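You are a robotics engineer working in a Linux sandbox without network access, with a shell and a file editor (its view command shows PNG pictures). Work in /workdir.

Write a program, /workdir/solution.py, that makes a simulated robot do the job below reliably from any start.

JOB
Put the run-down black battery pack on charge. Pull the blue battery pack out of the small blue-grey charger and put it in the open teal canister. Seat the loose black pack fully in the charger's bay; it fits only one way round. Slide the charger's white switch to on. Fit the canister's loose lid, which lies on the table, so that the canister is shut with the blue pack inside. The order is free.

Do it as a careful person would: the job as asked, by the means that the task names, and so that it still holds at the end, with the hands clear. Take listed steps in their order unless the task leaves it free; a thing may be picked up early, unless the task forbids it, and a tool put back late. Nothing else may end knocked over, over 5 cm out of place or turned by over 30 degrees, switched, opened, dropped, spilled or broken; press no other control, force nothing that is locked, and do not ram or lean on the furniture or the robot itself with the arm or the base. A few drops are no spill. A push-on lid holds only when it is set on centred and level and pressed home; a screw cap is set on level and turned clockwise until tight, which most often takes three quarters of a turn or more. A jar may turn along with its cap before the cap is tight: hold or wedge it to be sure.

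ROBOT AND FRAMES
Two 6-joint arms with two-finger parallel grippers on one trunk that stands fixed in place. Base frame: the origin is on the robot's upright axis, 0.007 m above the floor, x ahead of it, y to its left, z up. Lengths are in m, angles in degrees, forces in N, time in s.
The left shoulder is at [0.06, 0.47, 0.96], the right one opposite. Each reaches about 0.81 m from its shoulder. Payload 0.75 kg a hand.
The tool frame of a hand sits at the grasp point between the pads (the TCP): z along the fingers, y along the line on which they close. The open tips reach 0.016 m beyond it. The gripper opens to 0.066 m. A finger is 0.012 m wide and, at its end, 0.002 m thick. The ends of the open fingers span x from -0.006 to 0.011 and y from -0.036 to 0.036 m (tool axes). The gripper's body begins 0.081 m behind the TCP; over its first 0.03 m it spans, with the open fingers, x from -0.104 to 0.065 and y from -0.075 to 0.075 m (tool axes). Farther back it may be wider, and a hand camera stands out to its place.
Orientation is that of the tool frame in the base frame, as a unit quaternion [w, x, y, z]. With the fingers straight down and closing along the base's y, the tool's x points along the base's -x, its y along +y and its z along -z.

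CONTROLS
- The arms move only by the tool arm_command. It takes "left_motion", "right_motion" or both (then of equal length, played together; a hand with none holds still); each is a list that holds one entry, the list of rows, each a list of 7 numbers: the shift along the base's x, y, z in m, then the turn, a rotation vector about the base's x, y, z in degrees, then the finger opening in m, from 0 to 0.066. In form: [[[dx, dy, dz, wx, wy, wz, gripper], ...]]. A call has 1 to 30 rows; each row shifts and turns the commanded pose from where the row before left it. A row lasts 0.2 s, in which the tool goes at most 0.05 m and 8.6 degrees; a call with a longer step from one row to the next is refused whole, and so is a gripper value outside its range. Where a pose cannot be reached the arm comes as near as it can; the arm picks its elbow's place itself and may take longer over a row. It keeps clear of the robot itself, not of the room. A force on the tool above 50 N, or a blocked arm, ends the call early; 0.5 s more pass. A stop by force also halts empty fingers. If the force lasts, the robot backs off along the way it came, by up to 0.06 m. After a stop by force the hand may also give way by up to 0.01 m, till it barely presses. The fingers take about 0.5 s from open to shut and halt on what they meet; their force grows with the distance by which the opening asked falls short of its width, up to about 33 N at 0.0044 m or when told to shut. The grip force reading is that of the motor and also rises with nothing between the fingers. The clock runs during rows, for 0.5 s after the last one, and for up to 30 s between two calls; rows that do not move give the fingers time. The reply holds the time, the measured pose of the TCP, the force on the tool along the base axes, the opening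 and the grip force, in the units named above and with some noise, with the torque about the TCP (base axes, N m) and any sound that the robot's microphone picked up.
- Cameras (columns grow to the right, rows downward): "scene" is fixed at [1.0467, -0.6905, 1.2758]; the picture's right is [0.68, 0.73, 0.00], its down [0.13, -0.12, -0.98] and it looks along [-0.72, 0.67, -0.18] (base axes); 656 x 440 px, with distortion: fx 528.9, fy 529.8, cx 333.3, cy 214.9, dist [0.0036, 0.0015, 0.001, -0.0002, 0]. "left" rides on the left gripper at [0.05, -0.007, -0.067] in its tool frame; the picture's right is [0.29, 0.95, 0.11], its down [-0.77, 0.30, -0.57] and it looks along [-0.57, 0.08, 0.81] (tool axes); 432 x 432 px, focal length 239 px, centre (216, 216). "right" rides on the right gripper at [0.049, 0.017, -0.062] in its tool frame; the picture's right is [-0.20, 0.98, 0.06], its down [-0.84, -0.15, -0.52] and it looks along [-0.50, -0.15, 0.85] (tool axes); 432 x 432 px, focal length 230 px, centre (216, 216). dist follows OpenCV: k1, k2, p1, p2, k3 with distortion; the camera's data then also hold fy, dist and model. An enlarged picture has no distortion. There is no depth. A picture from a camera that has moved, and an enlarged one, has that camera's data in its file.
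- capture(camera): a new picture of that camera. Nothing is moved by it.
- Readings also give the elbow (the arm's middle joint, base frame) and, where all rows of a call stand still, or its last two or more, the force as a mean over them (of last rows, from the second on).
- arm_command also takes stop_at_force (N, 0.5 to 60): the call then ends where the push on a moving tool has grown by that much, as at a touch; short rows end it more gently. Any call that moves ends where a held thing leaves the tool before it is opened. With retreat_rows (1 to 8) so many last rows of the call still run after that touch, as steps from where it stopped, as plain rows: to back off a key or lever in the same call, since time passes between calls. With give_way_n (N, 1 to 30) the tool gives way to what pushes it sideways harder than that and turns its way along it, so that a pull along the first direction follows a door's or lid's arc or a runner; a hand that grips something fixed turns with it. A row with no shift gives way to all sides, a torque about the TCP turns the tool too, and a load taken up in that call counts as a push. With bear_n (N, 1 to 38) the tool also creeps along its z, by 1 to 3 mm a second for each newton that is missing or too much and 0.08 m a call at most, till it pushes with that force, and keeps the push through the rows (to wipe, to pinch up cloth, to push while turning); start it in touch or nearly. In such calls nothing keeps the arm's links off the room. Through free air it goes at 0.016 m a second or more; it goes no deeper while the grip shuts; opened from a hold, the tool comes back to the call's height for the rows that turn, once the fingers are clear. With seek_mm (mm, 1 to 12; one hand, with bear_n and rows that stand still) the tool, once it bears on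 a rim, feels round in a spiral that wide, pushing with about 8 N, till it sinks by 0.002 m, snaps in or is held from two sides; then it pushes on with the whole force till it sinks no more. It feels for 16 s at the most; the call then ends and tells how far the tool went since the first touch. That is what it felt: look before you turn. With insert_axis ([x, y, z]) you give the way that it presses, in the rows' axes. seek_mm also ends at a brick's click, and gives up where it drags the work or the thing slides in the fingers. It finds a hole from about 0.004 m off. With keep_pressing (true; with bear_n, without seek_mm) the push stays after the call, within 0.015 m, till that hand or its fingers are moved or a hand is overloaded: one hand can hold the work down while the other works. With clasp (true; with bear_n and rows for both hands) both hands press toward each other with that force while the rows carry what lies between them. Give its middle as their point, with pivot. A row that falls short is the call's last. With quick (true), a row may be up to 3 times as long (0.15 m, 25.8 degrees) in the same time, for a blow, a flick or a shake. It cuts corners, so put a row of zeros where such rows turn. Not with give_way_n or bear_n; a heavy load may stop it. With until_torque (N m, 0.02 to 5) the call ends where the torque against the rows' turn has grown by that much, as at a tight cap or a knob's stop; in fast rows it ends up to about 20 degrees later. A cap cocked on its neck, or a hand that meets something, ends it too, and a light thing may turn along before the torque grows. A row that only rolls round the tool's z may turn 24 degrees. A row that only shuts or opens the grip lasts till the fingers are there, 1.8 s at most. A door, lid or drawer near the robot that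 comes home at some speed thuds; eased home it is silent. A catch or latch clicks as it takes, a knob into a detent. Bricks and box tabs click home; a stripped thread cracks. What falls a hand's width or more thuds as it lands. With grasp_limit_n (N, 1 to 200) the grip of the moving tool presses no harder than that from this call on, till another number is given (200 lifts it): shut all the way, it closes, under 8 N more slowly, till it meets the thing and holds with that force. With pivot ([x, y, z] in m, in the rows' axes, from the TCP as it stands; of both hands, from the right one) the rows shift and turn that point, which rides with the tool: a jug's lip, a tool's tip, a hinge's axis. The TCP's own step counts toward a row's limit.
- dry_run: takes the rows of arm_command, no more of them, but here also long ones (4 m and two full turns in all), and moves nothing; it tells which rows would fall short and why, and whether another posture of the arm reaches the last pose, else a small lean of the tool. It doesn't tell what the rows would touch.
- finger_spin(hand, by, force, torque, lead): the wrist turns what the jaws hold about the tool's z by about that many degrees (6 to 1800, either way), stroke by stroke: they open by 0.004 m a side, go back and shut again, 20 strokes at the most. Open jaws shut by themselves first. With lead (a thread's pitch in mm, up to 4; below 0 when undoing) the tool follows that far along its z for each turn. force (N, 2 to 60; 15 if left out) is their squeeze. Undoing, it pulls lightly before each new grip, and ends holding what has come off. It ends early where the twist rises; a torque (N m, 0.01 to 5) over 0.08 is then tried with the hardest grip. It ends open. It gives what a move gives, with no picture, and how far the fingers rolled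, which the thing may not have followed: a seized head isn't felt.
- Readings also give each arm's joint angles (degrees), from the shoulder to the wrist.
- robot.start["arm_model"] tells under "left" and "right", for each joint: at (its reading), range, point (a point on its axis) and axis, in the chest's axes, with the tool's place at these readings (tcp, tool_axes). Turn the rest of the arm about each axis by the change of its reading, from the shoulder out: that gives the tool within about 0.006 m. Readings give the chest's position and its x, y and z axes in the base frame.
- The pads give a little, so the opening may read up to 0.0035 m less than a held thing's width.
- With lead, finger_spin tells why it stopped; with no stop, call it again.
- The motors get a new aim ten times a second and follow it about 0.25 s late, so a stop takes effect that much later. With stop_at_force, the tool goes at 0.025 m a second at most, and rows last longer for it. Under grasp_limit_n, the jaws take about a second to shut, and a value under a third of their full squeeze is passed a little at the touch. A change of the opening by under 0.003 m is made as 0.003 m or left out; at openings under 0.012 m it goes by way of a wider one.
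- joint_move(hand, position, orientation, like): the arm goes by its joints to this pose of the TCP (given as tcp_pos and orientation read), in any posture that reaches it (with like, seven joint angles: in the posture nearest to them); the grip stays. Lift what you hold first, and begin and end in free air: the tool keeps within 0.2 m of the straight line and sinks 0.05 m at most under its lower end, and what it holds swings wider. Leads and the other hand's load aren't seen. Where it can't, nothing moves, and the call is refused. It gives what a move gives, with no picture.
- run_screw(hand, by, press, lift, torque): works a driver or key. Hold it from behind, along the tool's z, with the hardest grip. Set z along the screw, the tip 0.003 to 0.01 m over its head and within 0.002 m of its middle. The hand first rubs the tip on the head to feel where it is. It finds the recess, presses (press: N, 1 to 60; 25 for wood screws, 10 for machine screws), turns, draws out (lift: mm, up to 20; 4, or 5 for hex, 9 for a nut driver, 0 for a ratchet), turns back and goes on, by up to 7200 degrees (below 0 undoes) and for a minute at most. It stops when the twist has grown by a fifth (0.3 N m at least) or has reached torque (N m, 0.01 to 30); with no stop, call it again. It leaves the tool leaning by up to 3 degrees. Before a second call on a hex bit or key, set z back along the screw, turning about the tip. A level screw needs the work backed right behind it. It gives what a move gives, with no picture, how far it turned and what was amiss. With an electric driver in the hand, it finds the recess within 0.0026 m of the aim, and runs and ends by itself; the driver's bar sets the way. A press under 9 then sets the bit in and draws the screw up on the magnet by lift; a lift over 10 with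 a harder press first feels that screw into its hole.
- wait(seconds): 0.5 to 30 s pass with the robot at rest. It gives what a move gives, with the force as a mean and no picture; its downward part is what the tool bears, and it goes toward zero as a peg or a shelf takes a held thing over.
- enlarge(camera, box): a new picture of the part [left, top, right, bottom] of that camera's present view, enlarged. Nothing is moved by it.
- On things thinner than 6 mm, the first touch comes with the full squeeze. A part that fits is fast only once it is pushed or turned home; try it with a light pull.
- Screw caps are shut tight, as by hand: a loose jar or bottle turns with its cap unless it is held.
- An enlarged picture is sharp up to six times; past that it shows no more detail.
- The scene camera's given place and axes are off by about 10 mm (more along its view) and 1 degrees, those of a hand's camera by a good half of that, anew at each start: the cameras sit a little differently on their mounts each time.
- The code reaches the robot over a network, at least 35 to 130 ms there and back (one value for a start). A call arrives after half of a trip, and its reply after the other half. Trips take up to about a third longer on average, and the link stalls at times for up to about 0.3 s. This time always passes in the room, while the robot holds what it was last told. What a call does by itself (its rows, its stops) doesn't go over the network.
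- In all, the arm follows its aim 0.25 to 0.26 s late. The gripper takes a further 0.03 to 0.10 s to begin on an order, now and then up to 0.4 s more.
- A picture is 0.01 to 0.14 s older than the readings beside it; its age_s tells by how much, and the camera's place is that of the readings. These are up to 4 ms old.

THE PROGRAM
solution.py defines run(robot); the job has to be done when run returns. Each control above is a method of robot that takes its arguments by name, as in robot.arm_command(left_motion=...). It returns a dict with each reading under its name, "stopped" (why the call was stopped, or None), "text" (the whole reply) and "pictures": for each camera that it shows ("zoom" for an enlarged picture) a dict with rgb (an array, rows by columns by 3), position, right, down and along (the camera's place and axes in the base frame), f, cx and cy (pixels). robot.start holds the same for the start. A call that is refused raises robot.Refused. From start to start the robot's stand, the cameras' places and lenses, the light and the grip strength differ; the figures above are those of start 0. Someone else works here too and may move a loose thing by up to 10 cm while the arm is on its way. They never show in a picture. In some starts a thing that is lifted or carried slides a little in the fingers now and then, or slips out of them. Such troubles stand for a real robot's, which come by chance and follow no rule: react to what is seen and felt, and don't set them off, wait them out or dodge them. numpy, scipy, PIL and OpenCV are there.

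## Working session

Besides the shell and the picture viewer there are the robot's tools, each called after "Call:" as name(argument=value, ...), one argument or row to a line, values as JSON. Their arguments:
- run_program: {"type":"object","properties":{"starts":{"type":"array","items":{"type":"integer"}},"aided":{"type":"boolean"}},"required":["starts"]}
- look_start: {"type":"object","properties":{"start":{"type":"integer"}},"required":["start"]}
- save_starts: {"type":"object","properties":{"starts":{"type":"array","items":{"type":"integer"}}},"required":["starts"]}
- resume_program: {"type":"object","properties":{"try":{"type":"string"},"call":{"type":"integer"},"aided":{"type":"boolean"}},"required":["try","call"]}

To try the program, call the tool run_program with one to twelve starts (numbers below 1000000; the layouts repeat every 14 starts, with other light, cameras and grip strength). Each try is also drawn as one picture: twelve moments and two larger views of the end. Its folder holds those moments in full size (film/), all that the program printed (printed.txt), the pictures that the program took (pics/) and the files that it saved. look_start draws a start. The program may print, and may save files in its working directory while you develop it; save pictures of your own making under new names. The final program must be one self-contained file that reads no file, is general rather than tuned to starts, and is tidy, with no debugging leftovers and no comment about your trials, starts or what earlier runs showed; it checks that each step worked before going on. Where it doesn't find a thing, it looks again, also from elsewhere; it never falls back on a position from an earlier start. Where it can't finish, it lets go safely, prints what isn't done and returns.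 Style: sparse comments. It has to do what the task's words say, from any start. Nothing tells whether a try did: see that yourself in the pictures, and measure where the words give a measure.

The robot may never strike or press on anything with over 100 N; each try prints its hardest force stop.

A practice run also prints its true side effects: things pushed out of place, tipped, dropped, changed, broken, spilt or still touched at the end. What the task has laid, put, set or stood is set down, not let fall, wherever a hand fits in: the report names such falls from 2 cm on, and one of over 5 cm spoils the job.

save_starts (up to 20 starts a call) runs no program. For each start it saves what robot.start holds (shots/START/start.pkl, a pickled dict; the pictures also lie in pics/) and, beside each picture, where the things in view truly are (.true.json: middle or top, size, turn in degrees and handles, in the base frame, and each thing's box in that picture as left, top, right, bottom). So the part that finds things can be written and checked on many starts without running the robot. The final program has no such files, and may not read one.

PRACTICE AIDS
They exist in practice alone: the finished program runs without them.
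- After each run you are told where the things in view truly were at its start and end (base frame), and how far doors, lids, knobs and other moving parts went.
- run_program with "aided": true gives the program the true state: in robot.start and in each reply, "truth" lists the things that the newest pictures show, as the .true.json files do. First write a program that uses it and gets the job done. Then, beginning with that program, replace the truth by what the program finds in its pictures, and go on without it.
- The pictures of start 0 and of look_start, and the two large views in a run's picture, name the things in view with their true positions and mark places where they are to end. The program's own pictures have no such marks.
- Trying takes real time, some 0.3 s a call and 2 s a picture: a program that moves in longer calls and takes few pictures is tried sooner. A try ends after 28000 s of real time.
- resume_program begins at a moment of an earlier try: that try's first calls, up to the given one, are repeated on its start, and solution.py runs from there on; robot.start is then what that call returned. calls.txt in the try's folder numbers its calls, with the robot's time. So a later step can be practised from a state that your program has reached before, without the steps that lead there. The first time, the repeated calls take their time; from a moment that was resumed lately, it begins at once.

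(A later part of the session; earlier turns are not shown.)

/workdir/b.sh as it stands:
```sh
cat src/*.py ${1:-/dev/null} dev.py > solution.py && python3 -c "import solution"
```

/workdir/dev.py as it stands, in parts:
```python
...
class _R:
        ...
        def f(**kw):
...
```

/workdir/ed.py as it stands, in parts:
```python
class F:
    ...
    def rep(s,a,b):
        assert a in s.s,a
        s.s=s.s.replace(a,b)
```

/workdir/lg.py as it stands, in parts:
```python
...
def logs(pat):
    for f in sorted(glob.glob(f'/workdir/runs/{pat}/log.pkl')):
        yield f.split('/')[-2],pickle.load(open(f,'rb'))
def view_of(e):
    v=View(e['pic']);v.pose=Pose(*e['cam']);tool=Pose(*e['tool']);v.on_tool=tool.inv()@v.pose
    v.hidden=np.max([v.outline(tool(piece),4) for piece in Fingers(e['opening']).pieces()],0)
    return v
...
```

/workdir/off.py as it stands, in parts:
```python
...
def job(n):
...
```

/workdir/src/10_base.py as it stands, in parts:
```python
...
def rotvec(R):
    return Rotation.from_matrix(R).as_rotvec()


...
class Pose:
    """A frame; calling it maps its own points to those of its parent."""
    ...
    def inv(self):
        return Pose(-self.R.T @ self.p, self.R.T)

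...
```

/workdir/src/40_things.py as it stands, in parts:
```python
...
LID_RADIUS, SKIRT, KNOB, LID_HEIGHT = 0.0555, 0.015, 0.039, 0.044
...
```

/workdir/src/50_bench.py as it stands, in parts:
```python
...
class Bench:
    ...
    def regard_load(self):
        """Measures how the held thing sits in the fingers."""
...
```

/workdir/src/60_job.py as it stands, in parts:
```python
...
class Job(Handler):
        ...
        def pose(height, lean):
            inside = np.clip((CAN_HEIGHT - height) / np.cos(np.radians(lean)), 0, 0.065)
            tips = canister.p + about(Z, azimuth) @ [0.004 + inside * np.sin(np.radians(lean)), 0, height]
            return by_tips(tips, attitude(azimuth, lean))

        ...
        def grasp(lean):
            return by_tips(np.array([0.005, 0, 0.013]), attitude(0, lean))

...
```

```bash
cd /workdir && cat dev.py; cat t15.py; cat x_flip.py; cat ss.sh pp.sh ed.py sh.py off.py; ls runs | tail -20
```

```text
# ---- development hooks
import pickle as _pk, time as _time
np.set_printoptions(precision=4, suppress=True, linewidth=200)
_LOG = []; _CAL = []; _ST = {'truth': {}, 't': 0}
def dbg(*a): print(f"[{_ST['t']:.0f}|{_ST.get('n',0)}]", *a)
def true(name): return _ST['truth'].get(name)
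def tshow(*names):
    for n in names:
        t = true(n)
        if t: dbg('  TRUE', n, t['centre'], t.get('yaw'), t.get('tilt'), t.get('now', ''))
class _R:
    def __init__(s, r): s.r = r; s.start = r.start; s.Refused = r.Refused; s.note(r.start)
    def note(s, x):
        for t in x.get('truth') or []: _ST['truth'][t['name']] = t
        _ST['t'] = x.get('t', _ST['t']); _ST['x'] = x
    def __getattr__(s, k):
        def f(**kw):
            x = getattr(s.r, k)(**kw); _ST['n'] = _ST.get('n', 0) + 1; s.note(x)
            if k not in ('capture', 'enlarge'):
                extra = [l for l in x['text'].split('\n') if not l.startswith(('left_', 'right_', 'chest', 't:', 'stops so far')) and 'joints allow' not in l]
                if extra: dbg('  !!', ' | '.join(extra)[:260])
            else:
                _ST['pic'] = list(x['pictures'].values())[0]
                if 'heard' in x['text']: dbg('  !! capture', x['text'][:200])
            return x
        return f
_look = Arm.look
def _look2(s):
    v = _look(s); v.id = len(_LOG)
    _LOG.append(dict(pic=_ST['pic'], side=s.side, q=s.q, read=(s.read.p, s.read.R), tool=(s.pose.p, s.pose.R), cam=(v.pose.p, v.pose.R), opening=s.opening, truth=list(_ST['truth'].values()), t=_ST['t'], n=_ST['n'], fits=[]))
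    return v
Arm.look = _look2
_NM = {'charger': 'battery charger', 'canister': 'canister', 'lid': 'lid', 'blue': 'blue battery pack', 'black': 'black battery pack', 'blue pack': 'blue battery pack', 'black pack': 'black battery pack', 'switch': 'charger switch'}
def mm(v): return (np.asarray(v) * 1e3).round(1)
_note = Bench.note
def _note2(s, name, pose):
    c = s.arm.camera.inv() @ pose; _LOG[-1]['fits'].append((name, c.p, c.R, pose.score, getattr(pose.model, 'size', None)))
    s.table.surprise = -1; ok = _note(s, name, pose); t = true(_NM[name]); m = s.models[name]
    _ST['line'] += f" {name[:5]} {pose.score:.2f}/{s.table.surprise:.0f}" + ('' if ok else ' REJECTED') + (str(mm(s.table[name].p - [*t['centre'][:2], t['foot_top_z'][0]]).round().astype(int)) if t and ok and 'centre' in t else '')
    if s.table.perched.get(name): _ST['line'] += f' PERCH t{pose.tilt:.0f}'
    if isinstance(m, Pack) and m.top[2] < 1: _ST['line'] += f" LIE h{m.size[2] * 1e3:.0f} top{m.top.astype(int)} truetilt {t and t.get('tilt')}"
    return ok
Bench.note = _note2
for _n in ('blue_is_inside', 'switch_slid'):
    def _w(s, _f=getattr(Job, _n), _n=_n):
        r = _f(s); dbg('  check', _n, r); return r
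    setattr(Job, _n, _w)
_blook = Bench.look
def _blook2(s, *w):
    _ST['line'] = ''; r = _blook(s, *w); dbg(f'  look#{len(_LOG) - 1}', ','.join(n[:5] for n in w), ':', _ST['line']); return r
Bench.look = _blook2
_reg = Bench.regard_load
def _reg2(s):
    g = s.grasp; _reg(s); h = s.grasp; P = s.arm.pose @ h; c = s.arm.camera.inv() @ P
    _LOG[-1]['fits'].append((s.held, c.p, c.R, getattr(h, 'score', 0), getattr(s.models[s.held], 'size', None)))
    _ST['line'] += ' HELD ' + ('lost' if h is g else f"{h.score:.2f} d{mm(h.p - g.p)} r{np.degrees(rotvec(h.R @ g.R.T)).round(1)} tilt {P.tilt:.0f}/{(true(_NM[s.held]) or {}).get('tilt')}")
Bench.regard_load = _reg2
def rel(a, b):
    a, b = true(_NM[a]), true(_NM[b])
    if not a or not b: return ''
    return f"{mm(about(Z, -b['yaw'] - 90) @ np.subtract(a['centre'], b['centre'])).round().astype(int)} {'now ' + str(a['now']) if 'now' in a else 'yaw %.0f' % wrap(a['yaw'] - b['yaw'])} tilt {a.get('tilt')}/{b.get('tilt')} @{mm(b['centre']).astype(int)}"
_PAIR = dict(pull_blue=('blue', 'charger'), stow_blue=('blue', 'canister'), seat_black=('black', 'charger'), switch_on=('switch', 'charger'), shut_canister=('lid', 'canister'))
def _trace(cls, name):
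    f = getattr(cls, name)
    def g(s, *a, **k):
        _ST['mv'] = ''
        try: return f(s, *a, **k)
        finally:
            x = f"{_ST['mv']}" if isinstance(a[0], Pose) else mm(s.pose.p[2] - a[0]) if name == 'touch_down' else round(a[0], 4)
            dbg(' ', name, x, f"o{s.opening * 1e3:.1f} z{s.pose.p[2] * 1e3:.1f} L{angle(s.pose.R[:, 2], -Z):.0f} F{s.force[2]:.0f}", rel(*_ST['pair']) if 'pair' in _ST else '')
    setattr(cls, name, g)
for _n in ('settle', 'touch_down', 'bear', 'lift', 'grip'): _trace(Arm, _n)
_mv = Arm.move
def _mv2(s, t, *a, **k):
    _mv(s, t, *a, **k); _ST['mv'] = _ST.get('mv', '') + str(mm(s.pose.p - t.p).round().astype(int))
Arm.move = _mv2
_FOL = []; _fo = Arm.follow
def _fo2(s, path, opening=None, press=None):
    e = dict(side=s.side, q0=s.q, aim0=s.aim, path=np.array(path), press=press, held=s.opening < 0.05, n=_ST.get('n'))
    _fo(s, path, opening, press); T, J, pts = s.chain(s.q); _FOL.append(dict(e, q=s.q, aim=s.aim, way=s.way, J=J, pts=pts, T=(T.p, T.R)))
    if press and np.any(path[-1] != e['q0']): dbg('  pressmove', press, mm(s.pose.p - s.chain(path[-1])[0].p), f"o{s.opening * 1e3:.1f} L{angle(s.pose.R[:, 2], -Z):.1f} F{s.force.round()}", rel(*_ST['pair']))
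Arm.follow = _fo2
def _step(name):
    f = getattr(Job, name)
    def g(s, *a):
        _ST['pair'] = _PAIR[name]; dbg('STEP', name)
        try: return f(s, *a)
        except Trouble as e: dbg('TROUBLE', e); raise
    g.__name__ = name; setattr(Job, name, g)
if 'Job' in globals():
    for _n in _PAIR: _step(_n)
_run = run
def run(robot):
    t0 = _time.process_time()
    try: _run(_R(robot))
    except Trouble as e: dbg('ENDED', e)
    except Exception as e:
        import traceback; dbg('CRASH', repr(e), [(f.name, f.lineno) for f in traceback.extract_tb(e.__traceback__)][-5:])
    finally:
        _pk.dump(_LOG, open('log.pkl', 'wb')); _pk.dump(_FOL, open('fol.pkl', 'wb')); dbg('cpu', round(_time.process_time() - t0, 1), 'pics', len(_LOG)); print(' ' * 2500 + '.')
from off import *
from lg import logs,view_of
j=job(4);n,L=next(logs('030_start4'));arm=j.arm
G=lambda e:Pose(*e['tool']).inv()@Pose(*e['cam'])@Pose(*e['fits'][0][1:3])
e=L[21];j.view=view_of(e);arm.q=e['q'];j.view.pose=arm.pose@j.view.on_tool;j.held='lid';j.grasp=G(L[20]);t0=time.time();j.regard_load()
print(j.grasp.score,np.degrees(rotvec(j.grasp.R@G(L[20]).R.T)),j.grasp(KNOB*Z),G(L[20])(KNOB*Z),time.time()-t0)
P=Pose(*L[20]['tool'])@j.grasp;print(P.tilt,heading(P.R[:,2]))


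_seat0 = Job.seat_black
def _seat1(s, attempt):
    if not attempt: s.way_round['black pack'] = s.table['charger'].yaw + 180; s.table.put('black pack', s.table['black pack'] @ Pose(R=about(Z, 180)))
    return _seat0(s, attempt)
Job.seat_black = _seat1
# short summary of the last (or given) run
R=${1:-$(ls runs | tail -1 | cut -c1-3)}
for d in $(ls -d runs/$R*/); do echo "== $d"; grep -a "TROUBLE\|CRASH\|ENDED\|stopped\|out of reach\|lost\|REJECTED\|cpu\|thud\|Not done\|check\|LIE\|PERCH" $d/printed.txt | tr -s ' ' | cut -c1-${2:-150} | head -${3:-14}; done
for d in $(ls -d runs/$1*/); do echo "== $d"; grep -v '^\s*\.\?$' $d/printed.txt | sed 's/np.float64//g' | tr -s ' ' | cut -c1-${2:-200}; done
class F:
    def __init__(s,n): import glob; s.p=glob.glob(f'/workdir/src/{n}*.py')[0] if n[0].isdigit() else '/workdir/'+n; s.s=open(s.p).read()
    def __enter__(s): return s
    def __exit__(s,t,*a):
        if t is None: open(s.p,'w').write(s.s)
    def sub(s,a,b,new):
        i=s.s.index(a);j=s.s.index(b,i+1) if b else len(s.s);s.s=s.s[:i]+new+s.s[j:]
    def rep(s,a,b):
        assert a in s.s,a
        s.s=s.s.replace(a,b)
# sh.py run idx,idx.. [k] [ncols] : pictures with the fits drawn
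from lg import *
MOD={'charger':charger_model(switch_box()),'canister':CANISTER,'lid':LID}
ims=[];k=float(sys.argv[1]);nc=int(sys.argv[2])
for arg in sys.argv[3:]:
    pat,idx=arg.split(':')
    for n,L in logs(pat):
        for i in (range(len(L)) if idx=='' else map(int,idx.split(','))):
            e=L[i];v=view_of(e)
            ims.append(draw(v,[(MOD.get(f[0]) or Pack(*f[4:]),v.pose@Pose(f[1],f[2])) for f in e['fits']],2,text=f"{n} #{i} t{e['t']:.0f}"))
mont(ims,'pics/a.png',nc,k/2)
from tools import *
import time
NM = {'charger': 'battery charger', 'canister': 'canister', 'lid': 'lid', 'black pack': 'black battery pack'}
class Fake:
    class Refused(Exception): pass
    def __init__(s,n): s.start=pickle.load(open(f'/workdir/shots/{n}/start.pkl','rb'))
def layout(n):
    T={}
    for f in glob.glob(f'/workdir/runs/01[01]_start*/log.pkl'):
        if int(f.split('start')[1].split('/')[0])%14==n%14:
            for e in pickle.load(open(f,'rb'))[::-1]:
                for t in e['truth']:
                    if 'centre' in t: T[t['name']]=t
    for f in glob.glob(f'/workdir/shots/{n}/pics/*.true.json'):
        d=json.load(open(f))
        for t in (d if isinstance(d,list) else d.get('things',d.get('truth'))):
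            if 'centre' in t: T[t['name']]=t
    return list(T.values())
def job(n):
    j=Job(Fake(n));T=layout(n)
    for k,v in NM.items():
        p=tpose(T,v)
        if p is None: print('missing',n,k);continue
        if k in('charger','black pack'): p=Pose(p.p,about(Z,wrap(p.yaw,180)))
        j.table.state[0]=p.p[2];j.table.put(k,p)
    j.arm=j.nearest_arm('charger')
    return j
if __name__=='__main__':
    for n in range(14):
        j=job(n);print(n,j.arm.side[0],'z%.3f'%j.table.height,' '.join(f"{k[:3]}({j.table[k].p[0]:.2f},{j.table[k].p[1]:.2f},{j.table[k].yaw:.0f})" for k in NM))
024_start7
025_start15
025_start3
025_start4
025_start5
026_start15
026_start3
026_start4
026_start7
027_start3
027_start4
027_start5
027_start7
028_start5
029_start3
029_start4
029_start5
029_start7
030_start4
030_start7
```

```bash
cd /workdir && cat lg.py tools.py && python3 t15.py && python3 sh.py 1.4 3 030_start4:20,21,22 && ./pp.sh 030_start4 220 | tail -40
```

```text
from tools import *
def logs(pat):
    for f in sorted(glob.glob(f'/workdir/runs/{pat}/log.pkl')):
        yield f.split('/')[-2],pickle.load(open(f,'rb'))
def view_of(e):
    v=View(e['pic']);v.pose=Pose(*e['cam']);tool=Pose(*e['tool']);v.on_tool=tool.inv()@v.pose
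    v.hidden=np.max([v.outline(tool(piece),4) for piece in Fingers(e['opening']).pieces()],0)
    return v
if __name__=='__main__':
    ims=[]
    for pat in sys.argv[4:]:
      for n,L in logs(pat):
        ims+=[draw(View(e['pic']),[],1,text=f"{n[4:]} #{i} c{e['n']}") for i,e in enumerate(L)]
    mont(ims,sys.argv[1],int(sys.argv[2]),float(sys.argv[3]))
import glob,pickle,json,sys,os
exec(''.join(open(f).read() for f in sorted(glob.glob('/workdir/src/*.py'))))
from PIL import Image
from mont import mont
np.set_printoptions(precision=4,suppress=True,linewidth=200)
def loadpic(f):
    p=json.load(open(f.replace('.png','.json')));p['rgb']=np.array(Image.open(f).convert('RGB'));return p
def draw(view,items,k=2,crop=None,text=None):
    im=cv2.resize(view.rgb,None,fx=k,fy=k,interpolation=cv2.INTER_CUBIC);allp=[]
    for n,(m,p) in enumerate(items):
        if p is None: continue
        e=m.edges(p.inv()(view.pose.p));uv=view.project(p(e[:,:3]));ok=view.shows(uv)
        for u,o in zip(uv,ok):
            if np.abs(u).max()<3000: cv2.circle(im,tuple(int(round(x)) for x in (u+0.5)*k-0.5),1 if k>1 else 0,[(255,0,0),(255,255,0),(255,0,255),(0,255,0)][n%4] if o else (0,0,255),-1)
        allp+=list(uv[ok])
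    if crop and allp:
        c=((np.min(allp,0)+np.max(allp,0))/2*k).astype(int);x=int(np.clip(c[0]-crop//2,0,max(0,im.shape[1]-crop)));y=int(np.clip(c[1]-crop//2,0,max(0,im.shape[0]-crop)));im=np.ascontiguousarray(im[y:y+crop,x:x+crop])
    if text: cv2.putText(im,text,(3,14),0,0.45,(255,255,0),1)
    return Image.fromarray(im)
def tpose(truth,name,mid=False):
    for t in truth or []:
        if t['name']==name: return Pose([t['centre'][0],t['centre'][1],t['centre'][2] if mid else t['foot_top_z'][0]],about(Z,t['yaw']+90))Traceback (most recent call last):
  File "/workdir/t15.py", line 6, in <module>
    print(j.grasp.score,np.degrees(rotvec(j.grasp.R@G(L[20]).R.T)),j.grasp(KNOB*Z),G(L[20])(KNOB*Z),time.time()-t0)
          ^^^^^^^^^^^^^
AttributeError: 'Pose' object has no attribute 'score'
```

View /workdir/pics/a.png

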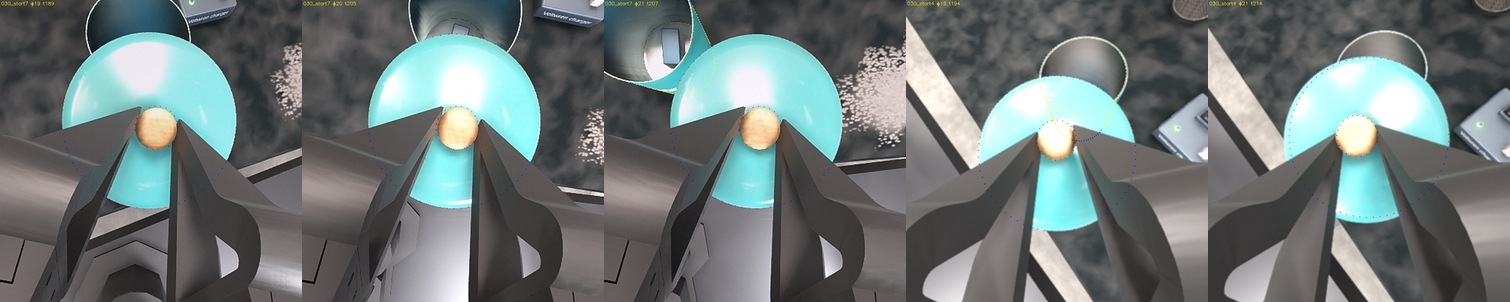

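```bash
cd /workdir && python3 sh.py 1.6 3 030_start4:20,21,22 && ./pp.sh 030_start4 220 | tail -40
```

```text
[144|74] lift 0.04 o65.9 z995.8 L20 F-9 [19 0 30] yaw 179 tilt 0/0 @[ 601 -273 918]
[144|74] STEP switch_on
[148|76] look#15 charg : charg 0.85/1[10 -3 1] lid 0.85/9[ 9 -5 0]
[152|78] settle [0 0 0] o58.0 z940.8 L36 F5 [-28 -12 18] now 0.0 tilt None/0 @[ 601 -273 918]
[154|79] !! heard: click | stopped in row 5 (right hand): the held thing left the tool; the commanded pose is now the measured one
[156|80] grip 0.045 o45.2 z950.2 L37 F3 [-28 -26 18] now 0.014 tilt None/0 @[ 601 -271 918]
[159|81] lift 0.04 o45.2 z1011.0 L39 F-9 [-28 -26 18] now 0.014 tilt None/0 @[ 601 -271 918]
[160|82] grip 0.066 o65.9 z1011.5 L39 F-2 [-28 -26 18] now 0.014 tilt None/0 @[ 601 -271 918]
[160|83] look#16 charg : charg 0.86/9[ 9 -5 0] lid 0.88/1[ 9 -5 0]
[160|83] check switch_slid 0.014
[160|83] STEP shut_canister
[176|88] look#17 lid : lid 0.94/0[ 9 -5 0]
[179|90] settle [-1 0 -1] o42.8 z941.5 L41 F2 [189 10 -45] yaw -53 tilt 0/0 @[ 484 -102 966]
[181|91] grip 0 o19.9 z941.6 L42 F0 [188 11 -45] yaw -53 tilt 0/0 @[ 484 -102 966]
[182|92] lift 0.015 o19.9 z952.3 L41 F-6 [188 11 -35] yaw -53 tilt 0/0 @[ 484 -102 966]
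[182|93] look#18 : HELD 0.88 d[ 1. -0.1 0.3] r[0.2 1.4 0.2] tilt 1/0
[194|96] look#19 canis : HELD 0.88 d[-1.5 -5. 2. ] r[ 5.6 -0.9 4.7] tilt 8/8 canis 0.90/16[10 -3 -1]
[198|99] look#20 : HELD 0.91 d[-0.2 -0.1 -0.3] r[0.1 0. 0.1] tilt 1/1
[199|100] settle [ 1 1 -2] o19.8 z1087.5 L41 F7 [-1 2 95] yaw -46 tilt 1/0 @[ 484 -102 966]
[201|101] touch_down 5.8 o19.9 z1073.3 L43 F11 [-1 3 81] yaw -45 tilt 8/0 @[ 484 -103 967]
[202|102] bear 6 o19.9 z1073.1 L43 F15 [-2 3 82] yaw -46 tilt 8/0 @[ 484 -102 966]
[204|103] bear 12 o19.9 z1073.1 L42 F21 [-3 2 82] yaw -46 tilt 8/0 @[ 484 -102 966]
[205|104] bear 18 o19.9 z1073.8 L42 F28 [-4 2 82] yaw -46 tilt 8/1 @[ 483 -103 967]
[206|105] bear 24 o19.9 z1069.9 L41 F36 [-6 0 81] yaw -46 tilt 9/2 @[ 482 -104 968]
[208|106] bear 0 o19.9 z1069.6 L41 F4 [-6 0 82] yaw -46 tilt 10/2 @[ 481 -104 968]
[208|106] TROUBLE the lid does not snap on
[209|107] grip 0 o19.9 z1069.6 L41 F6 [-6 0 82] yaw -46 tilt 10/2 @[ 481 -104 968]
[211|108] lift 0.03 o19.9 z1097.2 L41 F-10 [ -7 0 112] yaw -46 tilt 10/0 @[ 483 -103 966]
[211|108] STEP shut_canister
[214|110] look#21 canis : HELD 0.56 d[7.5 6.4 3.4] r[-7.8 8.6 -5.3] tilt 12/10
[231|114] look#22 canis : HELD 0.64 d[ 0.7 -2.2 -1.4] r[2.5 0. 1.6] tilt 3/5 charg 0.84/6[ 9 -4 -1]
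[234|116] look#23 canis : HELD 0.83 d[ 0.6 1.2 -3. ] r[-1.5 -1.5 -1. ] tilt 3/4 canis 0.97/3[11 -2 -1] charg 0.82/4[ 9 -4 -1]
[255|121] look#24 : HELD 0.89 d[ 0.2 -0.2 -0.4] r[0.4 0.7 0.2] tilt 1/1
[256|122] settle [0 0 1] o19.9 z1084.2 L33 F7 [ 0 2 99] yaw -40 tilt 2/0 @[ 483 -103 966]
[258|123] !! heard: snap
[260|124] touch_down 0.1 o19.9 z1061.6 L33 F11 [ 0 1 75] yaw -40 tilt 1/1 @[ 483 -102 967]
[260|125] bear 0 o19.9 z1061.5 L33 F5 [ 0 1 75] yaw -40 tilt 1/1 @[ 484 -102 967]
[263|126] grip 0.066 o65.9 z1061.5 L33 F-4 [ 0 0 76] yaw -40 tilt 0/0 @[ 483 -103 966]
[266|127] lift 0.04 o65.9 z1100.8 L33 F-11 [ 0 0 76] yaw -40 tilt 0/0 @[ 483 -103 966]
[278|129] cpu 16.2 pics 25
```

View /workdir/pics/a.png

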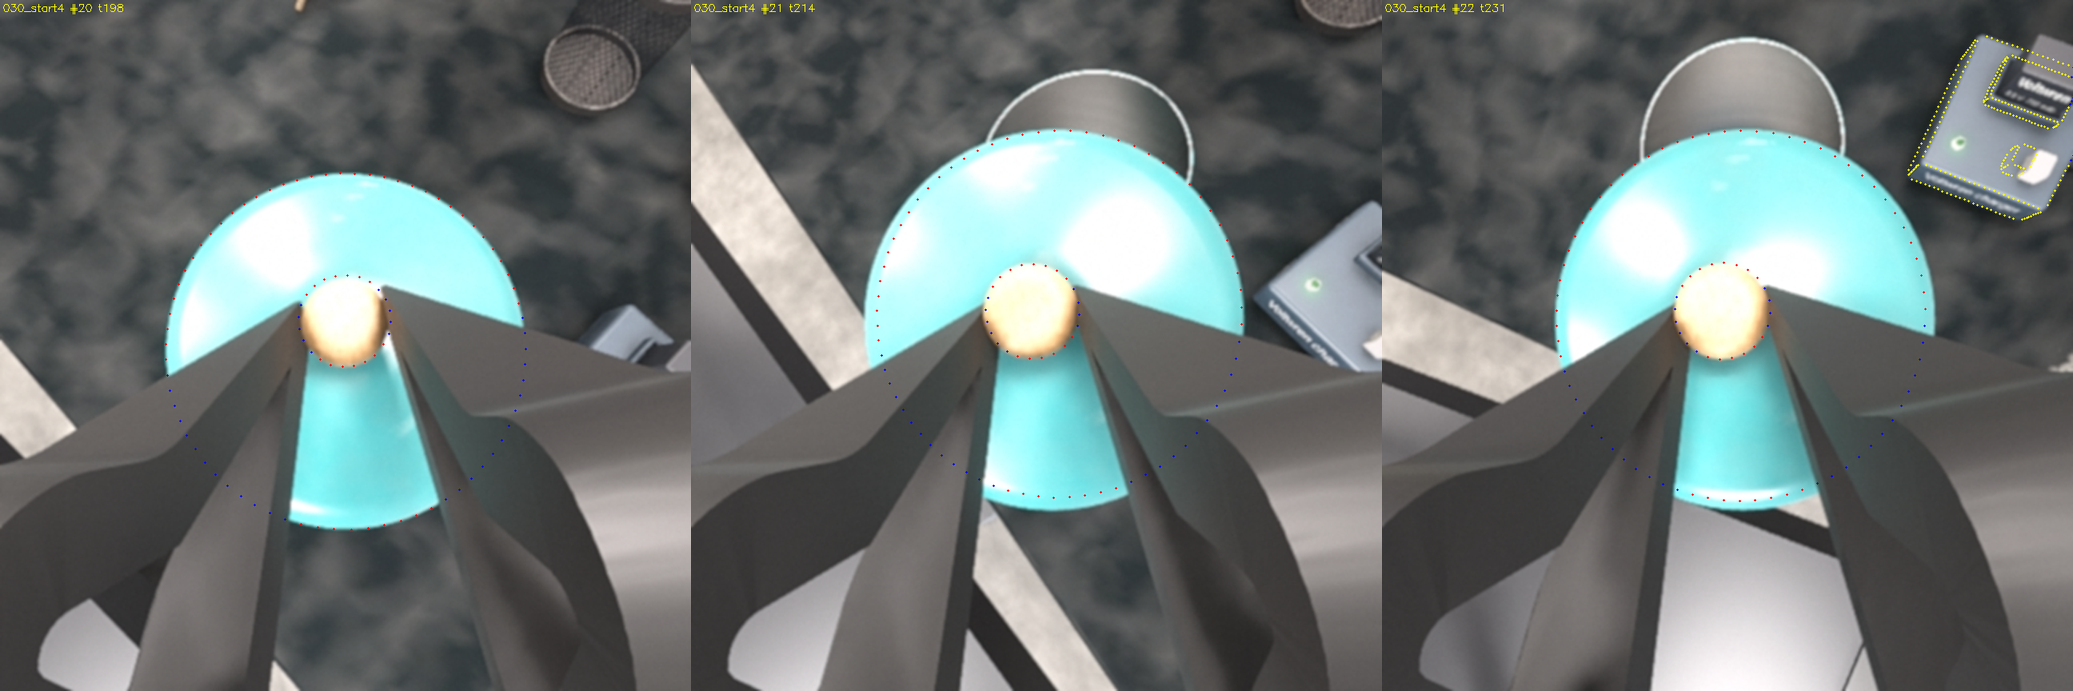

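```bash
cd /workdir && cat > t15.py <<'EOF'
from off import *
from lg import logs,view_of
j=job(4);n,L=next(logs('030_start4'));arm=j.arm
G=lambda e:Pose(*e['tool']).inv()@Pose(*e['cam'])@Pose(*e['fits'][0][1:3])
for a,b in ((20,21),(20,22),(18,19),(18,23),(24,18),(24,19)):
    e=L[b];j.view=view_of(e);arm.q=e['q'];j.view.pose=arm.pose@j.view.on_tool;j.held='lid';j.grasp=G(L[a]);t0=time.time();j.regard_load()
    print(a,b,getattr(j.grasp,'score',0),np.degrees(rotvec(j.grasp.R@G(L[a]).R.T)),j.grasp(KNOB*Z),G(L[a])(KNOB*Z),round(time.time()-t0,2))
    P=Pose(*e['tool'])@j.grasp;print('   tilt',P.tilt,[t['tilt'] for t in e['truth'] if t['name']=='lid'])
EOF
python3 - <<'EOF'
from ed import F
with F('50') as f:
    f.rep("np.array([0.002, 0.0005, 0.002, 8, 8, 8])","np.array([0.004, 0.0005, 0.004, 8, 8, 8])")
EOF
python3 t15.py
```

```text
20 21 0.8898647385143396 [-6.3426  7.6826 -4.1384] [0.0065 0.     0.0055] [0.0017 0.0001 0.0101] 0.02
   tilt 11.129338838483621 [10]
20 22 0.8461306529893471 [-6.2415  7.7362 -4.0419] [0.0064 0.0001 0.0053] [0.0017 0.0001 0.0101] 0.73
   tilt 3.2835932263404515 [5]
18 19 0.8796710526382187 [ 5.6186 -0.8423  4.7336] [0.0019 0.0001 0.0104] [0.0032 0.     0.0077] 0.01
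   tilt 8.097366157093804 [8]
18 23 0.840937468966053 [-0.5481  9.1779 -0.4254] [0.0044 0.     0.0045] [0.0032 0.     0.0077] 0.73
   tilt 0.4931771576961349 [4]
24 18 0.8922100119626825 [ 0.1317 -7.4977  0.1106] [ 0.0036 -0.0001  0.0079] [ 0.0066 -0.0001  0.0053] 0.01
   tilt 0.7654757473176067 [0]
24 19 0.8747594783856069 [ 6.3554 -7.7837  4.1762] [ 0.0019 -0.      0.0103] [ 0.0066 -0.0001  0.0053] 0.01
   tilt 8.042442795668045 [8]
```

```bash
cd /workdir && grep -n "0.004, 0.0005, 0.004" src/50_bench.py && ./b.sh && echo built
```

```text
92:        slack, pivot = np.array([0.004, 0.0005, 0.004, 8, 8, 8]), KNOB * Z
built
```

Call:
run_program(
  starts=[20,22,23,24,25,26,27,28],
  aided=true,
)

```text
start 20: the program ran to its end; ended at 411 s after 230 calls; force stops 0; side effects: charger was pushed out of place; picture: runs/031_start20/film.png
truly, at the start (base frame, m): battery charger middle [0.591, -0.26, 0.916], turned -92.0 degrees; blue battery pack middle [0.611, -0.261, 0.946], turned -92.0 degrees; canister middle [0.458, -0.094, 0.964], turned -92.0 degrees; black battery pack middle [0.39, -0.337, 0.912], turned -87.0 degrees; charger bay top [0.611, -0.261, 0.931], turned -92.0 degrees; charger switch middle [0.562, -0.271, 0.934], slid to 0.0 (shut 0.0, open 0.014); wooden word sign middle [0.641, 0.545, 0.945], turned -54.0 degrees
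truly, at the end (base frame, m): battery charger middle [0.54, -0.263, 0.916], turned -91.0 degrees; canister middle [0.457, -0.093, 0.964], turned -93.0 degrees; black battery pack middle [0.56, -0.263, 0.946], turned 87.0 degrees; charger bay top [0.56, -0.264, 0.931], turned -91.0 degrees; charger switch middle [0.511, -0.288, 0.934], slid to 0.014 (shut 0.0, open 0.014); wooden word sign middle [0.641, 0.545, 0.945], turned -54.0 degrees; battery charger cord middle [0.545, -0.477, 0.909]
truly, parts that move: charger switch slides from 0 (shut) to 14 (open) mm: 0 at the start, 0 to 14 on the way, 14 at the end; pig spring turns from -25 (shut) to 25 (open) degrees: -0 at the start, -0 to -0 on the way, -0 at the end; yellow pig body turns from -22 (shut) to 22 (open) degrees: 0 at the start, 0 to 0 on the way, 0 at the end
                                                                                                                                                                                                                                                                                                                                                                                                                                                                                                                                                                                                                                                                                                                                                                                                                                                                                                                                                                                                                                                                                                                                                                                                                                                                                                                                                                                                                                                                                                                                                                                                                    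                                                                                                                                                                                                                                                                                                                                                                                                                                                                                                                                                                                                                                                                                                                                                                                                                                                                                                                                                                              .

start 22: the program ran to its end; ended at 213 s after 116 calls; force stops 0; side effects: none; picture: runs/031_start22/film.png
truly, at the start (base frame, m): battery charger middle [0.587, 0.19, 0.922], turned -94.0 degrees; blue battery pack middle [0.607, 0.188, 0.951], turned -94.0 degrees; canister middle [0.459, 0.36, 0.97], turned -94.0 degrees; black battery pack middle [0.391, 0.115, 0.918], turned -107.0 degrees; charger bay top [0.607, 0.188, 0.937], turned -94.0 degrees; charger switch middle [0.558, 0.18, 0.94], slid to 0.0 (shut 0.0, open 0.014)
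truly, at the end (base frame, m): battery charger middle [0.573, 0.197, 0.922], turned -94.0 degrees; canister middle [0.459, 0.359, 0.97], turned -93.0 degrees; black battery pack middle [0.593, 0.195, 0.952], turned -94.0 degrees; charger bay top [0.593, 0.196, 0.937], turned -94.0 degrees; charger switch middle [0.543, 0.173, 0.94], slid to 0.014 (shut 0.0, open 0.014); lid middle [0.459, 0.359, 1.046], turned -109.0 degrees
truly, parts that move: charger switch slides from 0 (shut) to 14 (open) mm: 0 at the start, 0 to 14 on the way, 14 at the end
                                                                                                                                                                                                                                                                                                                                                                                                                                                                                                                                                                                                                                                                                                                                                                                                                                                                                                                                                                                                                                                                                                                                                                                                                                                                                                                                                                                                                                                                                                                                                                                                                                                                                                                                                                                                                                                                                                                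                                                                                                                                                                                                                                                                                                                                                                                                                                                                                                                                                                                                                                                                                  .

start 23: the program ran to its end; ended at 138 s after 70 calls; force stops 0; side effects: none; picture: runs/031_start23/film.png
truly, at the start (base frame, m): battery charger middle [0.585, -0.214, 0.925], turned -95.0 degrees; blue battery pack middle [0.605, -0.215, 0.954], turned -95.0 degrees; canister middle [0.459, -0.043, 0.973], turned -95.0 degrees; black battery pack middle [0.403, -0.258, 0.921], turned -81.0 degrees; charger bay top [0.605, -0.215, 0.94], turned -95.0 degrees; charger switch middle [0.556, -0.223, 0.943], slid to 0.0 (shut 0.0, open 0.014); wooden word sign middle [0.627, 0.598, 0.953], turned -42.0 degrees
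truly, at the end (base frame, m): battery charger middle [0.582, -0.215, 0.925], turned -96.0 degrees; blue battery pack middle [0.507, -0.168, 0.918], turned -151.0 degrees; canister middle [0.459, -0.043, 0.973], turned -95.0 degrees; black battery pack middle [0.403, -0.258, 0.921], turned -81.0 degrees; charger bay top [0.602, -0.217, 0.94], turned -96.0 degrees; charger switch middle [0.553, -0.224, 0.943], slid to 0.0 (shut 0.0, open 0.014); wooden word sign middle [0.627, 0.598, 0.953], turned -42.0 degrees; battery charger cord middle [0.552, -0.427, 0.918]
truly, parts that move: charger switch slides from 0 (shut) to 14 (open) mm: 0 at the start, 0 to 0 on the way, 0 at the end
                                                                                                                                                                                                                                                                                                                                                                                                                                                                                                                                                                                                                                                                                                                                                                                                                                                                                                                                                                                                                                                                                                                                                                                                                                                                                                                                                                                                                                                                                                                                                                                                                                                                                                                                                                      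                                                                                                                                                                                                                                                                                                                                                                                                                                                                                                                                                                                                                                                                                                                                                                                                                            .

start 24: the program ran to its end; ended at 268 s after 148 calls; force stops 0; side effects: tin/cap is still touched; picture: runs/031_start24/film.png
truly, at the start (base frame, m): battery charger middle [0.551, -0.164, 0.925], turned -91.0 degrees; blue battery pack middle [0.571, -0.164, 0.955], turned -91.0 degrees; canister middle [0.413, -0.002, 0.974], turned -91.0 degrees; black battery pack middle [0.377, -0.254, 0.921], turned -74.0 degrees; charger bay top [0.571, -0.164, 0.94], turned -91.0 degrees; charger switch middle [0.523, -0.175, 0.943], slid to 0.0 (shut 0.0, open 0.014); battery charger cord middle [0.535, -0.378, 0.918]; battery charger plug middle [0.596, -0.485, 0.946], turned -91.0 degrees; wooden word sign middle [0.612, 0.628, 0.954], turned -38.0 degrees
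truly, at the end (base frame, m): battery charger middle [0.543, -0.166, 0.925], turned -91.0 degrees; canister middle [0.4, 0.013, 0.974], turned -96.0 degrees; black battery pack middle [0.563, -0.167, 0.955], turned -90.0 degrees; charger bay top [0.563, -0.166, 0.94], turned -91.0 degrees; charger switch middle [0.514, -0.192, 0.943], slid to 0.014 (shut 0.0, open 0.014); lid middle [0.322, 0.479, 1.167], turned -6.0 degrees; battery charger cord middle [0.53, -0.379, 0.918]; battery charger plug middle [0.596, -0.485, 0.946], turned -91.0 degrees; wooden word sign middle [0.612, 0.628, 0.954], turned -38.0 degrees
truly, parts that move: charger switch slides from 0 (shut) to 14 (open) mm: 0 at the start, 0 to 14 on the way, 14 at the end; pig spring turns from -25 (shut) to 25 (open) degrees: -0 at the start, -0 to -0 on the way, -0 at the end; yellow pig body turns from -22 (shut) to 22 (open) degrees: 0 at the start, 0 to 0 on the way, 0 at the end
                                                                                                                                                                                                                                                                                                                                                                                                                                                                                                                                                                                                                                                                                                                                                                                                                                                                                                                                                                                                                                                                                                                                                                                                                                                                                                                                                                                                                                                                                    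                                                                                                                                                                                                                                                                                                                                                                                                                                                                                                                                                                                                                                                                                                                                                                                                                                                                                                                                                                                                                                                                                                              .

start 25: the program ran to its end; ended at 58 s after 24 calls; force stops 0; side effects: none; picture: runs/031_start25/film.png
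truly, at the start (base frame, m): battery charger middle [0.616, -0.27, 0.915], turned -97.0 degrees; blue battery pack middle [0.636, -0.272, 0.945], turned -97.0 degrees; canister middle [0.496, -0.094, 0.964], turned -97.0 degrees; black battery pack middle [0.441, -0.31, 0.911], turned -96.0 degrees; charger bay top [0.636, -0.272, 0.93], turned -97.0 degrees; charger switch middle [0.587, -0.278, 0.933], slid to 0.0 (shut 0.0, open 0.014); wooden word sign middle [0.681, 0.459, 0.944], turned -48.0 degrees
truly, at the end (base frame, m): battery charger middle [0.616, -0.27, 0.915], turned -97.0 degrees; blue battery pack middle [0.636, -0.272, 0.945], turned -97.0 degrees; canister middle [0.496, -0.094, 0.964], turned -97.0 degrees; black battery pack middle [0.441, -0.31, 0.911], turned -96.0 degrees; charger bay top [0.636, -0.272, 0.93], turned -97.0 degrees; charger switch middle [0.587, -0.278, 0.933], slid to 0.0 (shut 0.0, open 0.014); battery charger cord middle [0.577, -0.481, 0.908]; wooden word sign middle [0.681, 0.459, 0.944], turned -48.0 degrees
truly, parts that move: charger switch slides from 0 (shut) to 14 (open) mm: 0 at the start, 0 to 0 on the way, 0 at the end
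                                                                                                                                                                                                                                                                                                                                                                                                                                                                                                                                                                                                                                                                                                                                                                                                                                                                                                                                                                                                                                                                                                                                                                                                                                                                                                                                                                                                                                                                                                                                                                                                                                                                                                                                                                                                                                                                                                                                                                                                                                                                                                                                                                                                                                                                                                                                                                                                                                                                                                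                                                                                                  .

start 26: the program ran to its end; ended at 248 s after 126 calls; force stops 0; side effects: none; picture: runs/031_start26/film.png
truly, at the start (base frame, m): battery charger middle [0.557, -0.184, 0.929], turned -91.0 degrees; blue battery pack middle [0.577, -0.184, 0.959], turned -91.0 degrees; canister middle [0.42, -0.021, 0.977], turned -91.0 degrees; black battery pack middle [0.383, -0.269, 0.925], turned -89.0 degrees; charger bay top [0.577, -0.184, 0.944], turned -91.0 degrees; charger switch middle [0.528, -0.195, 0.947], slid to 0.0 (shut 0.0, open 0.014); battery charger cord middle [0.538, -0.397, 0.922]; battery charger plug middle [0.599, -0.505, 0.95], turned -91.0 degrees; wooden word sign middle [0.592, 0.607, 0.955], turned -97.0 degrees
truly, at the end (base frame, m): battery charger middle [0.549, -0.182, 0.929], turned -92.0 degrees; canister middle [0.419, -0.018, 0.977], turned -91.0 degrees; black battery pack middle [0.569, -0.182, 0.959], turned -94.0 degrees; charger bay top [0.569, -0.182, 0.944], turned -92.0 degrees; charger switch middle [0.52, -0.207, 0.947], slid to 0.014 (shut 0.0, open 0.014); battery charger cord middle [0.535, -0.396, 0.922]; wooden word sign middle [0.592, 0.607, 0.955], turned -97.0 degrees
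truly, parts that move: charger switch slides from 0 (shut) to 14 (open) mm: 0 at the start, 0 to 14 on the way, 14 at the end; pig spring turns from -25 (shut) to 25 (open) degrees: -0 at the start, -0 to -0 on the way, -0 at the end; yellow pig body turns from -22 (shut) to 22 (open) degrees: 0 at the start, 0 to 0 on the way, 0 at the end
                                                                                                                                                                                                                                                                                                                                                                                                                                                                                                                                                                                                                                                                                                                                                                                                                                                                                                                                                                                                                                                                                                                                                                                                                                                                                                                                                                                                                                                                                                                                                                                                                                                                                                                                                                                                                                                                                                                                                                                                                                                                                                                                        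                                                                                                                                                                                                                                                                                                                                                                                                                                                          .

start 27: the program ran to its end; ended at 233 s after 112 calls; force stops 0; side effects: none; picture: runs/031_start27/film.png
truly, at the start (base frame, m): battery charger middle [0.612, -0.272, 0.912], turned -97.0 degrees; blue battery pack middle [0.632, -0.274, 0.941], turned -97.0 degrees; canister middle [0.491, -0.097, 0.96], turned -97.0 degrees; black battery pack middle [0.406, -0.326, 0.908], turned -91.0 degrees; charger bay top [0.632, -0.274, 0.927], turned -97.0 degrees; charger switch middle [0.583, -0.28, 0.93], slid to 0.0 (shut 0.0, open 0.014)
truly, at the end (base frame, m): battery charger middle [0.6, -0.271, 0.912], turned -97.0 degrees; canister middle [0.483, -0.103, 0.96], turned -98.0 degrees; black battery pack middle [0.62, -0.274, 0.942], turned -97.0 degrees; charger bay top [0.62, -0.273, 0.927], turned -97.0 degrees; charger switch middle [0.569, -0.294, 0.93], slid to 0.014 (shut 0.0, open 0.014); battery charger cord middle [0.568, -0.483, 0.905]
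truly, parts that move: charger switch slides from 0 (shut) to 14 (open) mm: 0 at the start, 0 to 14 on the way, 14 at the end; pig spring turns from -25 (shut) to 25 (open) degrees: -0 at the start, -0 to -0 on the way, -0 at the end; yellow pig body turns from -22 (shut) to 22 (open) degrees: 0 at the start, 0 to 0 on the way, 0 at the end
                                                                                                                                                                                                                                                                                                                                                                                                                                                                                                                                                                                                                                                                                                                                                                                                                                                                                                                                                                                                                                                                                                                                                                                                                                                                                                                                                                                                                                                                                                                                                                                                                                                                                                                                                                                                                                                                                                                                                                                                                                                                                                                                        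                                                                                                                                                                                                                                                                                                                                                                                                                                                          .

start 28: the program ran to its end; ended at 525 s after 258 calls; force stops 0; side effects: none; picture: runs/031_start28/film.png
truly, at the start (base frame, m): battery charger middle [0.597, 0.165, 0.912], turned -95.0 degrees; blue battery pack middle [0.617, 0.164, 0.941], turned -95.0 degrees; canister middle [0.471, 0.337, 0.96], turned -95.0 degrees; black battery pack middle [0.389, 0.108, 0.908], turned -112.0 degrees; charger bay top [0.617, 0.164, 0.927], turned -95.0 degrees; charger switch middle [0.568, 0.156, 0.93], slid to 0.0 (shut 0.0, open 0.014)
truly, at the end (base frame, m): battery charger middle [0.572, 0.175, 0.912], turned -91.0 degrees; canister middle [0.472, 0.338, 0.96], turned -96.0 degrees; black battery pack middle [0.592, 0.175, 0.942], turned -90.0 degrees; charger bay top [0.592, 0.175, 0.927], turned -91.0 degrees; charger switch middle [0.544, 0.15, 0.93], slid to 0.014 (shut 0.0, open 0.014)
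truly, parts that move: charger switch slides from 0 (shut) to 14 (open) mm: 0 at the start, 0 to 14 on the way, 14 at the end
                                                                                                                                                                                                                                                                                                                                                                                                                                                                                                                                                                                                                                                                                                                                                                                                                                                                                                                                                                                                                                                                                                                                                                                                                                                                                                                                                                                                                                                                                                                                                                                                                                                                                                                                                                                                                                                                                                                                                                                                                                                                                                                                                                                                                                                                                                                                                                 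                                                                                                                                                                                                                                 .
```

```bash
cd /workdir && ./ss.sh "" 170 24
```

```text
== runs/031_start20/
[108|56] check blue_is_inside True
[159|81] TROUBLE the black pack does not snap in
[186|99] TROUBLE the black pack does not snap in
[216|121] TROUBLE the black pack does not snap in
[237|137] TROUBLE the black pack does not snap in
[258|153] TROUBLE the black pack does not snap in
[340|198] check switch_slid 0.014
[411|230] cpu 22.2 pics 35
== runs/031_start22/
[88|49] check blue_is_inside True
[148|89] check switch_slid 0.014
[213|116] cpu 11.2 pics 24
== runs/031_start23/
[82|40] !! stopped in row 10 (right hand): the held thing left the tool; the commanded pose is now the measured one
[82|40] TROUBLE the arm was stopped
[87|44] look#8 blue : black 0.88/7[10 -1 -4] blue 0.97/0[10 0 -4] LIE h24 top[-1 0 0] truetilt 90
[98|48] look#9 blue : charg 0.85/9[15 16 -3] lid 0.84/7[10 16 -3] blue 0.96/0[13 14 -3] LIE h24 top[-1 0 0] truetilt 90
[98|48] TROUBLE a place is out of reach
[105|51] TROUBLE a place is out of reach
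[110|54] TROUBLE a place is out of reach
[114|57] TROUBLE a place is out of reach
[119|60] TROUBLE a place is out of reach
[123|63] TROUBLE a place is out of reach
[128|66] TROUBLE a place is out of reach
Stopped: a place is out of reach. Not done: put it in the canister, seat the black pack, switch the charger on, shut the canister.
[138|70] cpu 16.9 pics 10
== runs/031_start24/
[105|55] check blue_is_inside True
[168|90] check switch_slid 0.014
[213|115] TROUBLE the lid does not snap on
[222|120] TROUBLE there is no room for the hand
[226|124] TROUBLE there is no room for the hand
[232|128] TROUBLE there is no room for the hand
[237|132] TROUBLE there is no room for the hand
[242|136] TROUBLE there is no room for the hand
[247|140] TROUBLE there is no room for the hand
[252|144] TROUBLE there is no room for the hand
Stopped: there is no room for the hand. Not done: shut the canister.
[268|148] cpu 15.1 pics 31
== runs/031_start25/
Stopped: cannot find the lid. Not done: pull the blue pack out, put it in the canister, seat the black pack, switch the charger on, shut the canister.
[58|24] cpu 8.9 pics 10
== runs/031_start26/
[106|50] check blue_is_inside True
[129|59] look#13 : HELD lost
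[133|60] !! stopped in row 9 (right hand): the held thing left the tool; the commanded pose is now the measured one
[133|60] TROUBLE the arm was stopped
[199|101] check switch_slid 0.014
[248|126] cpu 23.3 pics 26
== runs/031_start27/
[105|49] check blue_is_inside True
[172|85] check switch_slid 0.014
[233|112] cpu 14.7 pics 22
== runs/031_start28/
[102|54] check blue_is_inside True
[169|94] check switch_slid 0.014
[246|121] TROUBLE cannot find the canister
[283|139] TROUBLE cannot find the canister
[318|157] TROUBLE cannot find the canister
[355|175] TROUBLE cannot find the canister
[391|193] TROUBLE cannot find the canister
[426|211] TROUBLE cannot find the canister
[462|229] TROUBLE cannot find the canister
[497|247] TROUBLE cannot find the canister
Stopped: cannot find the canister. Not done: shut the canister.
[525|258] cpu 21.8 pics 86
```

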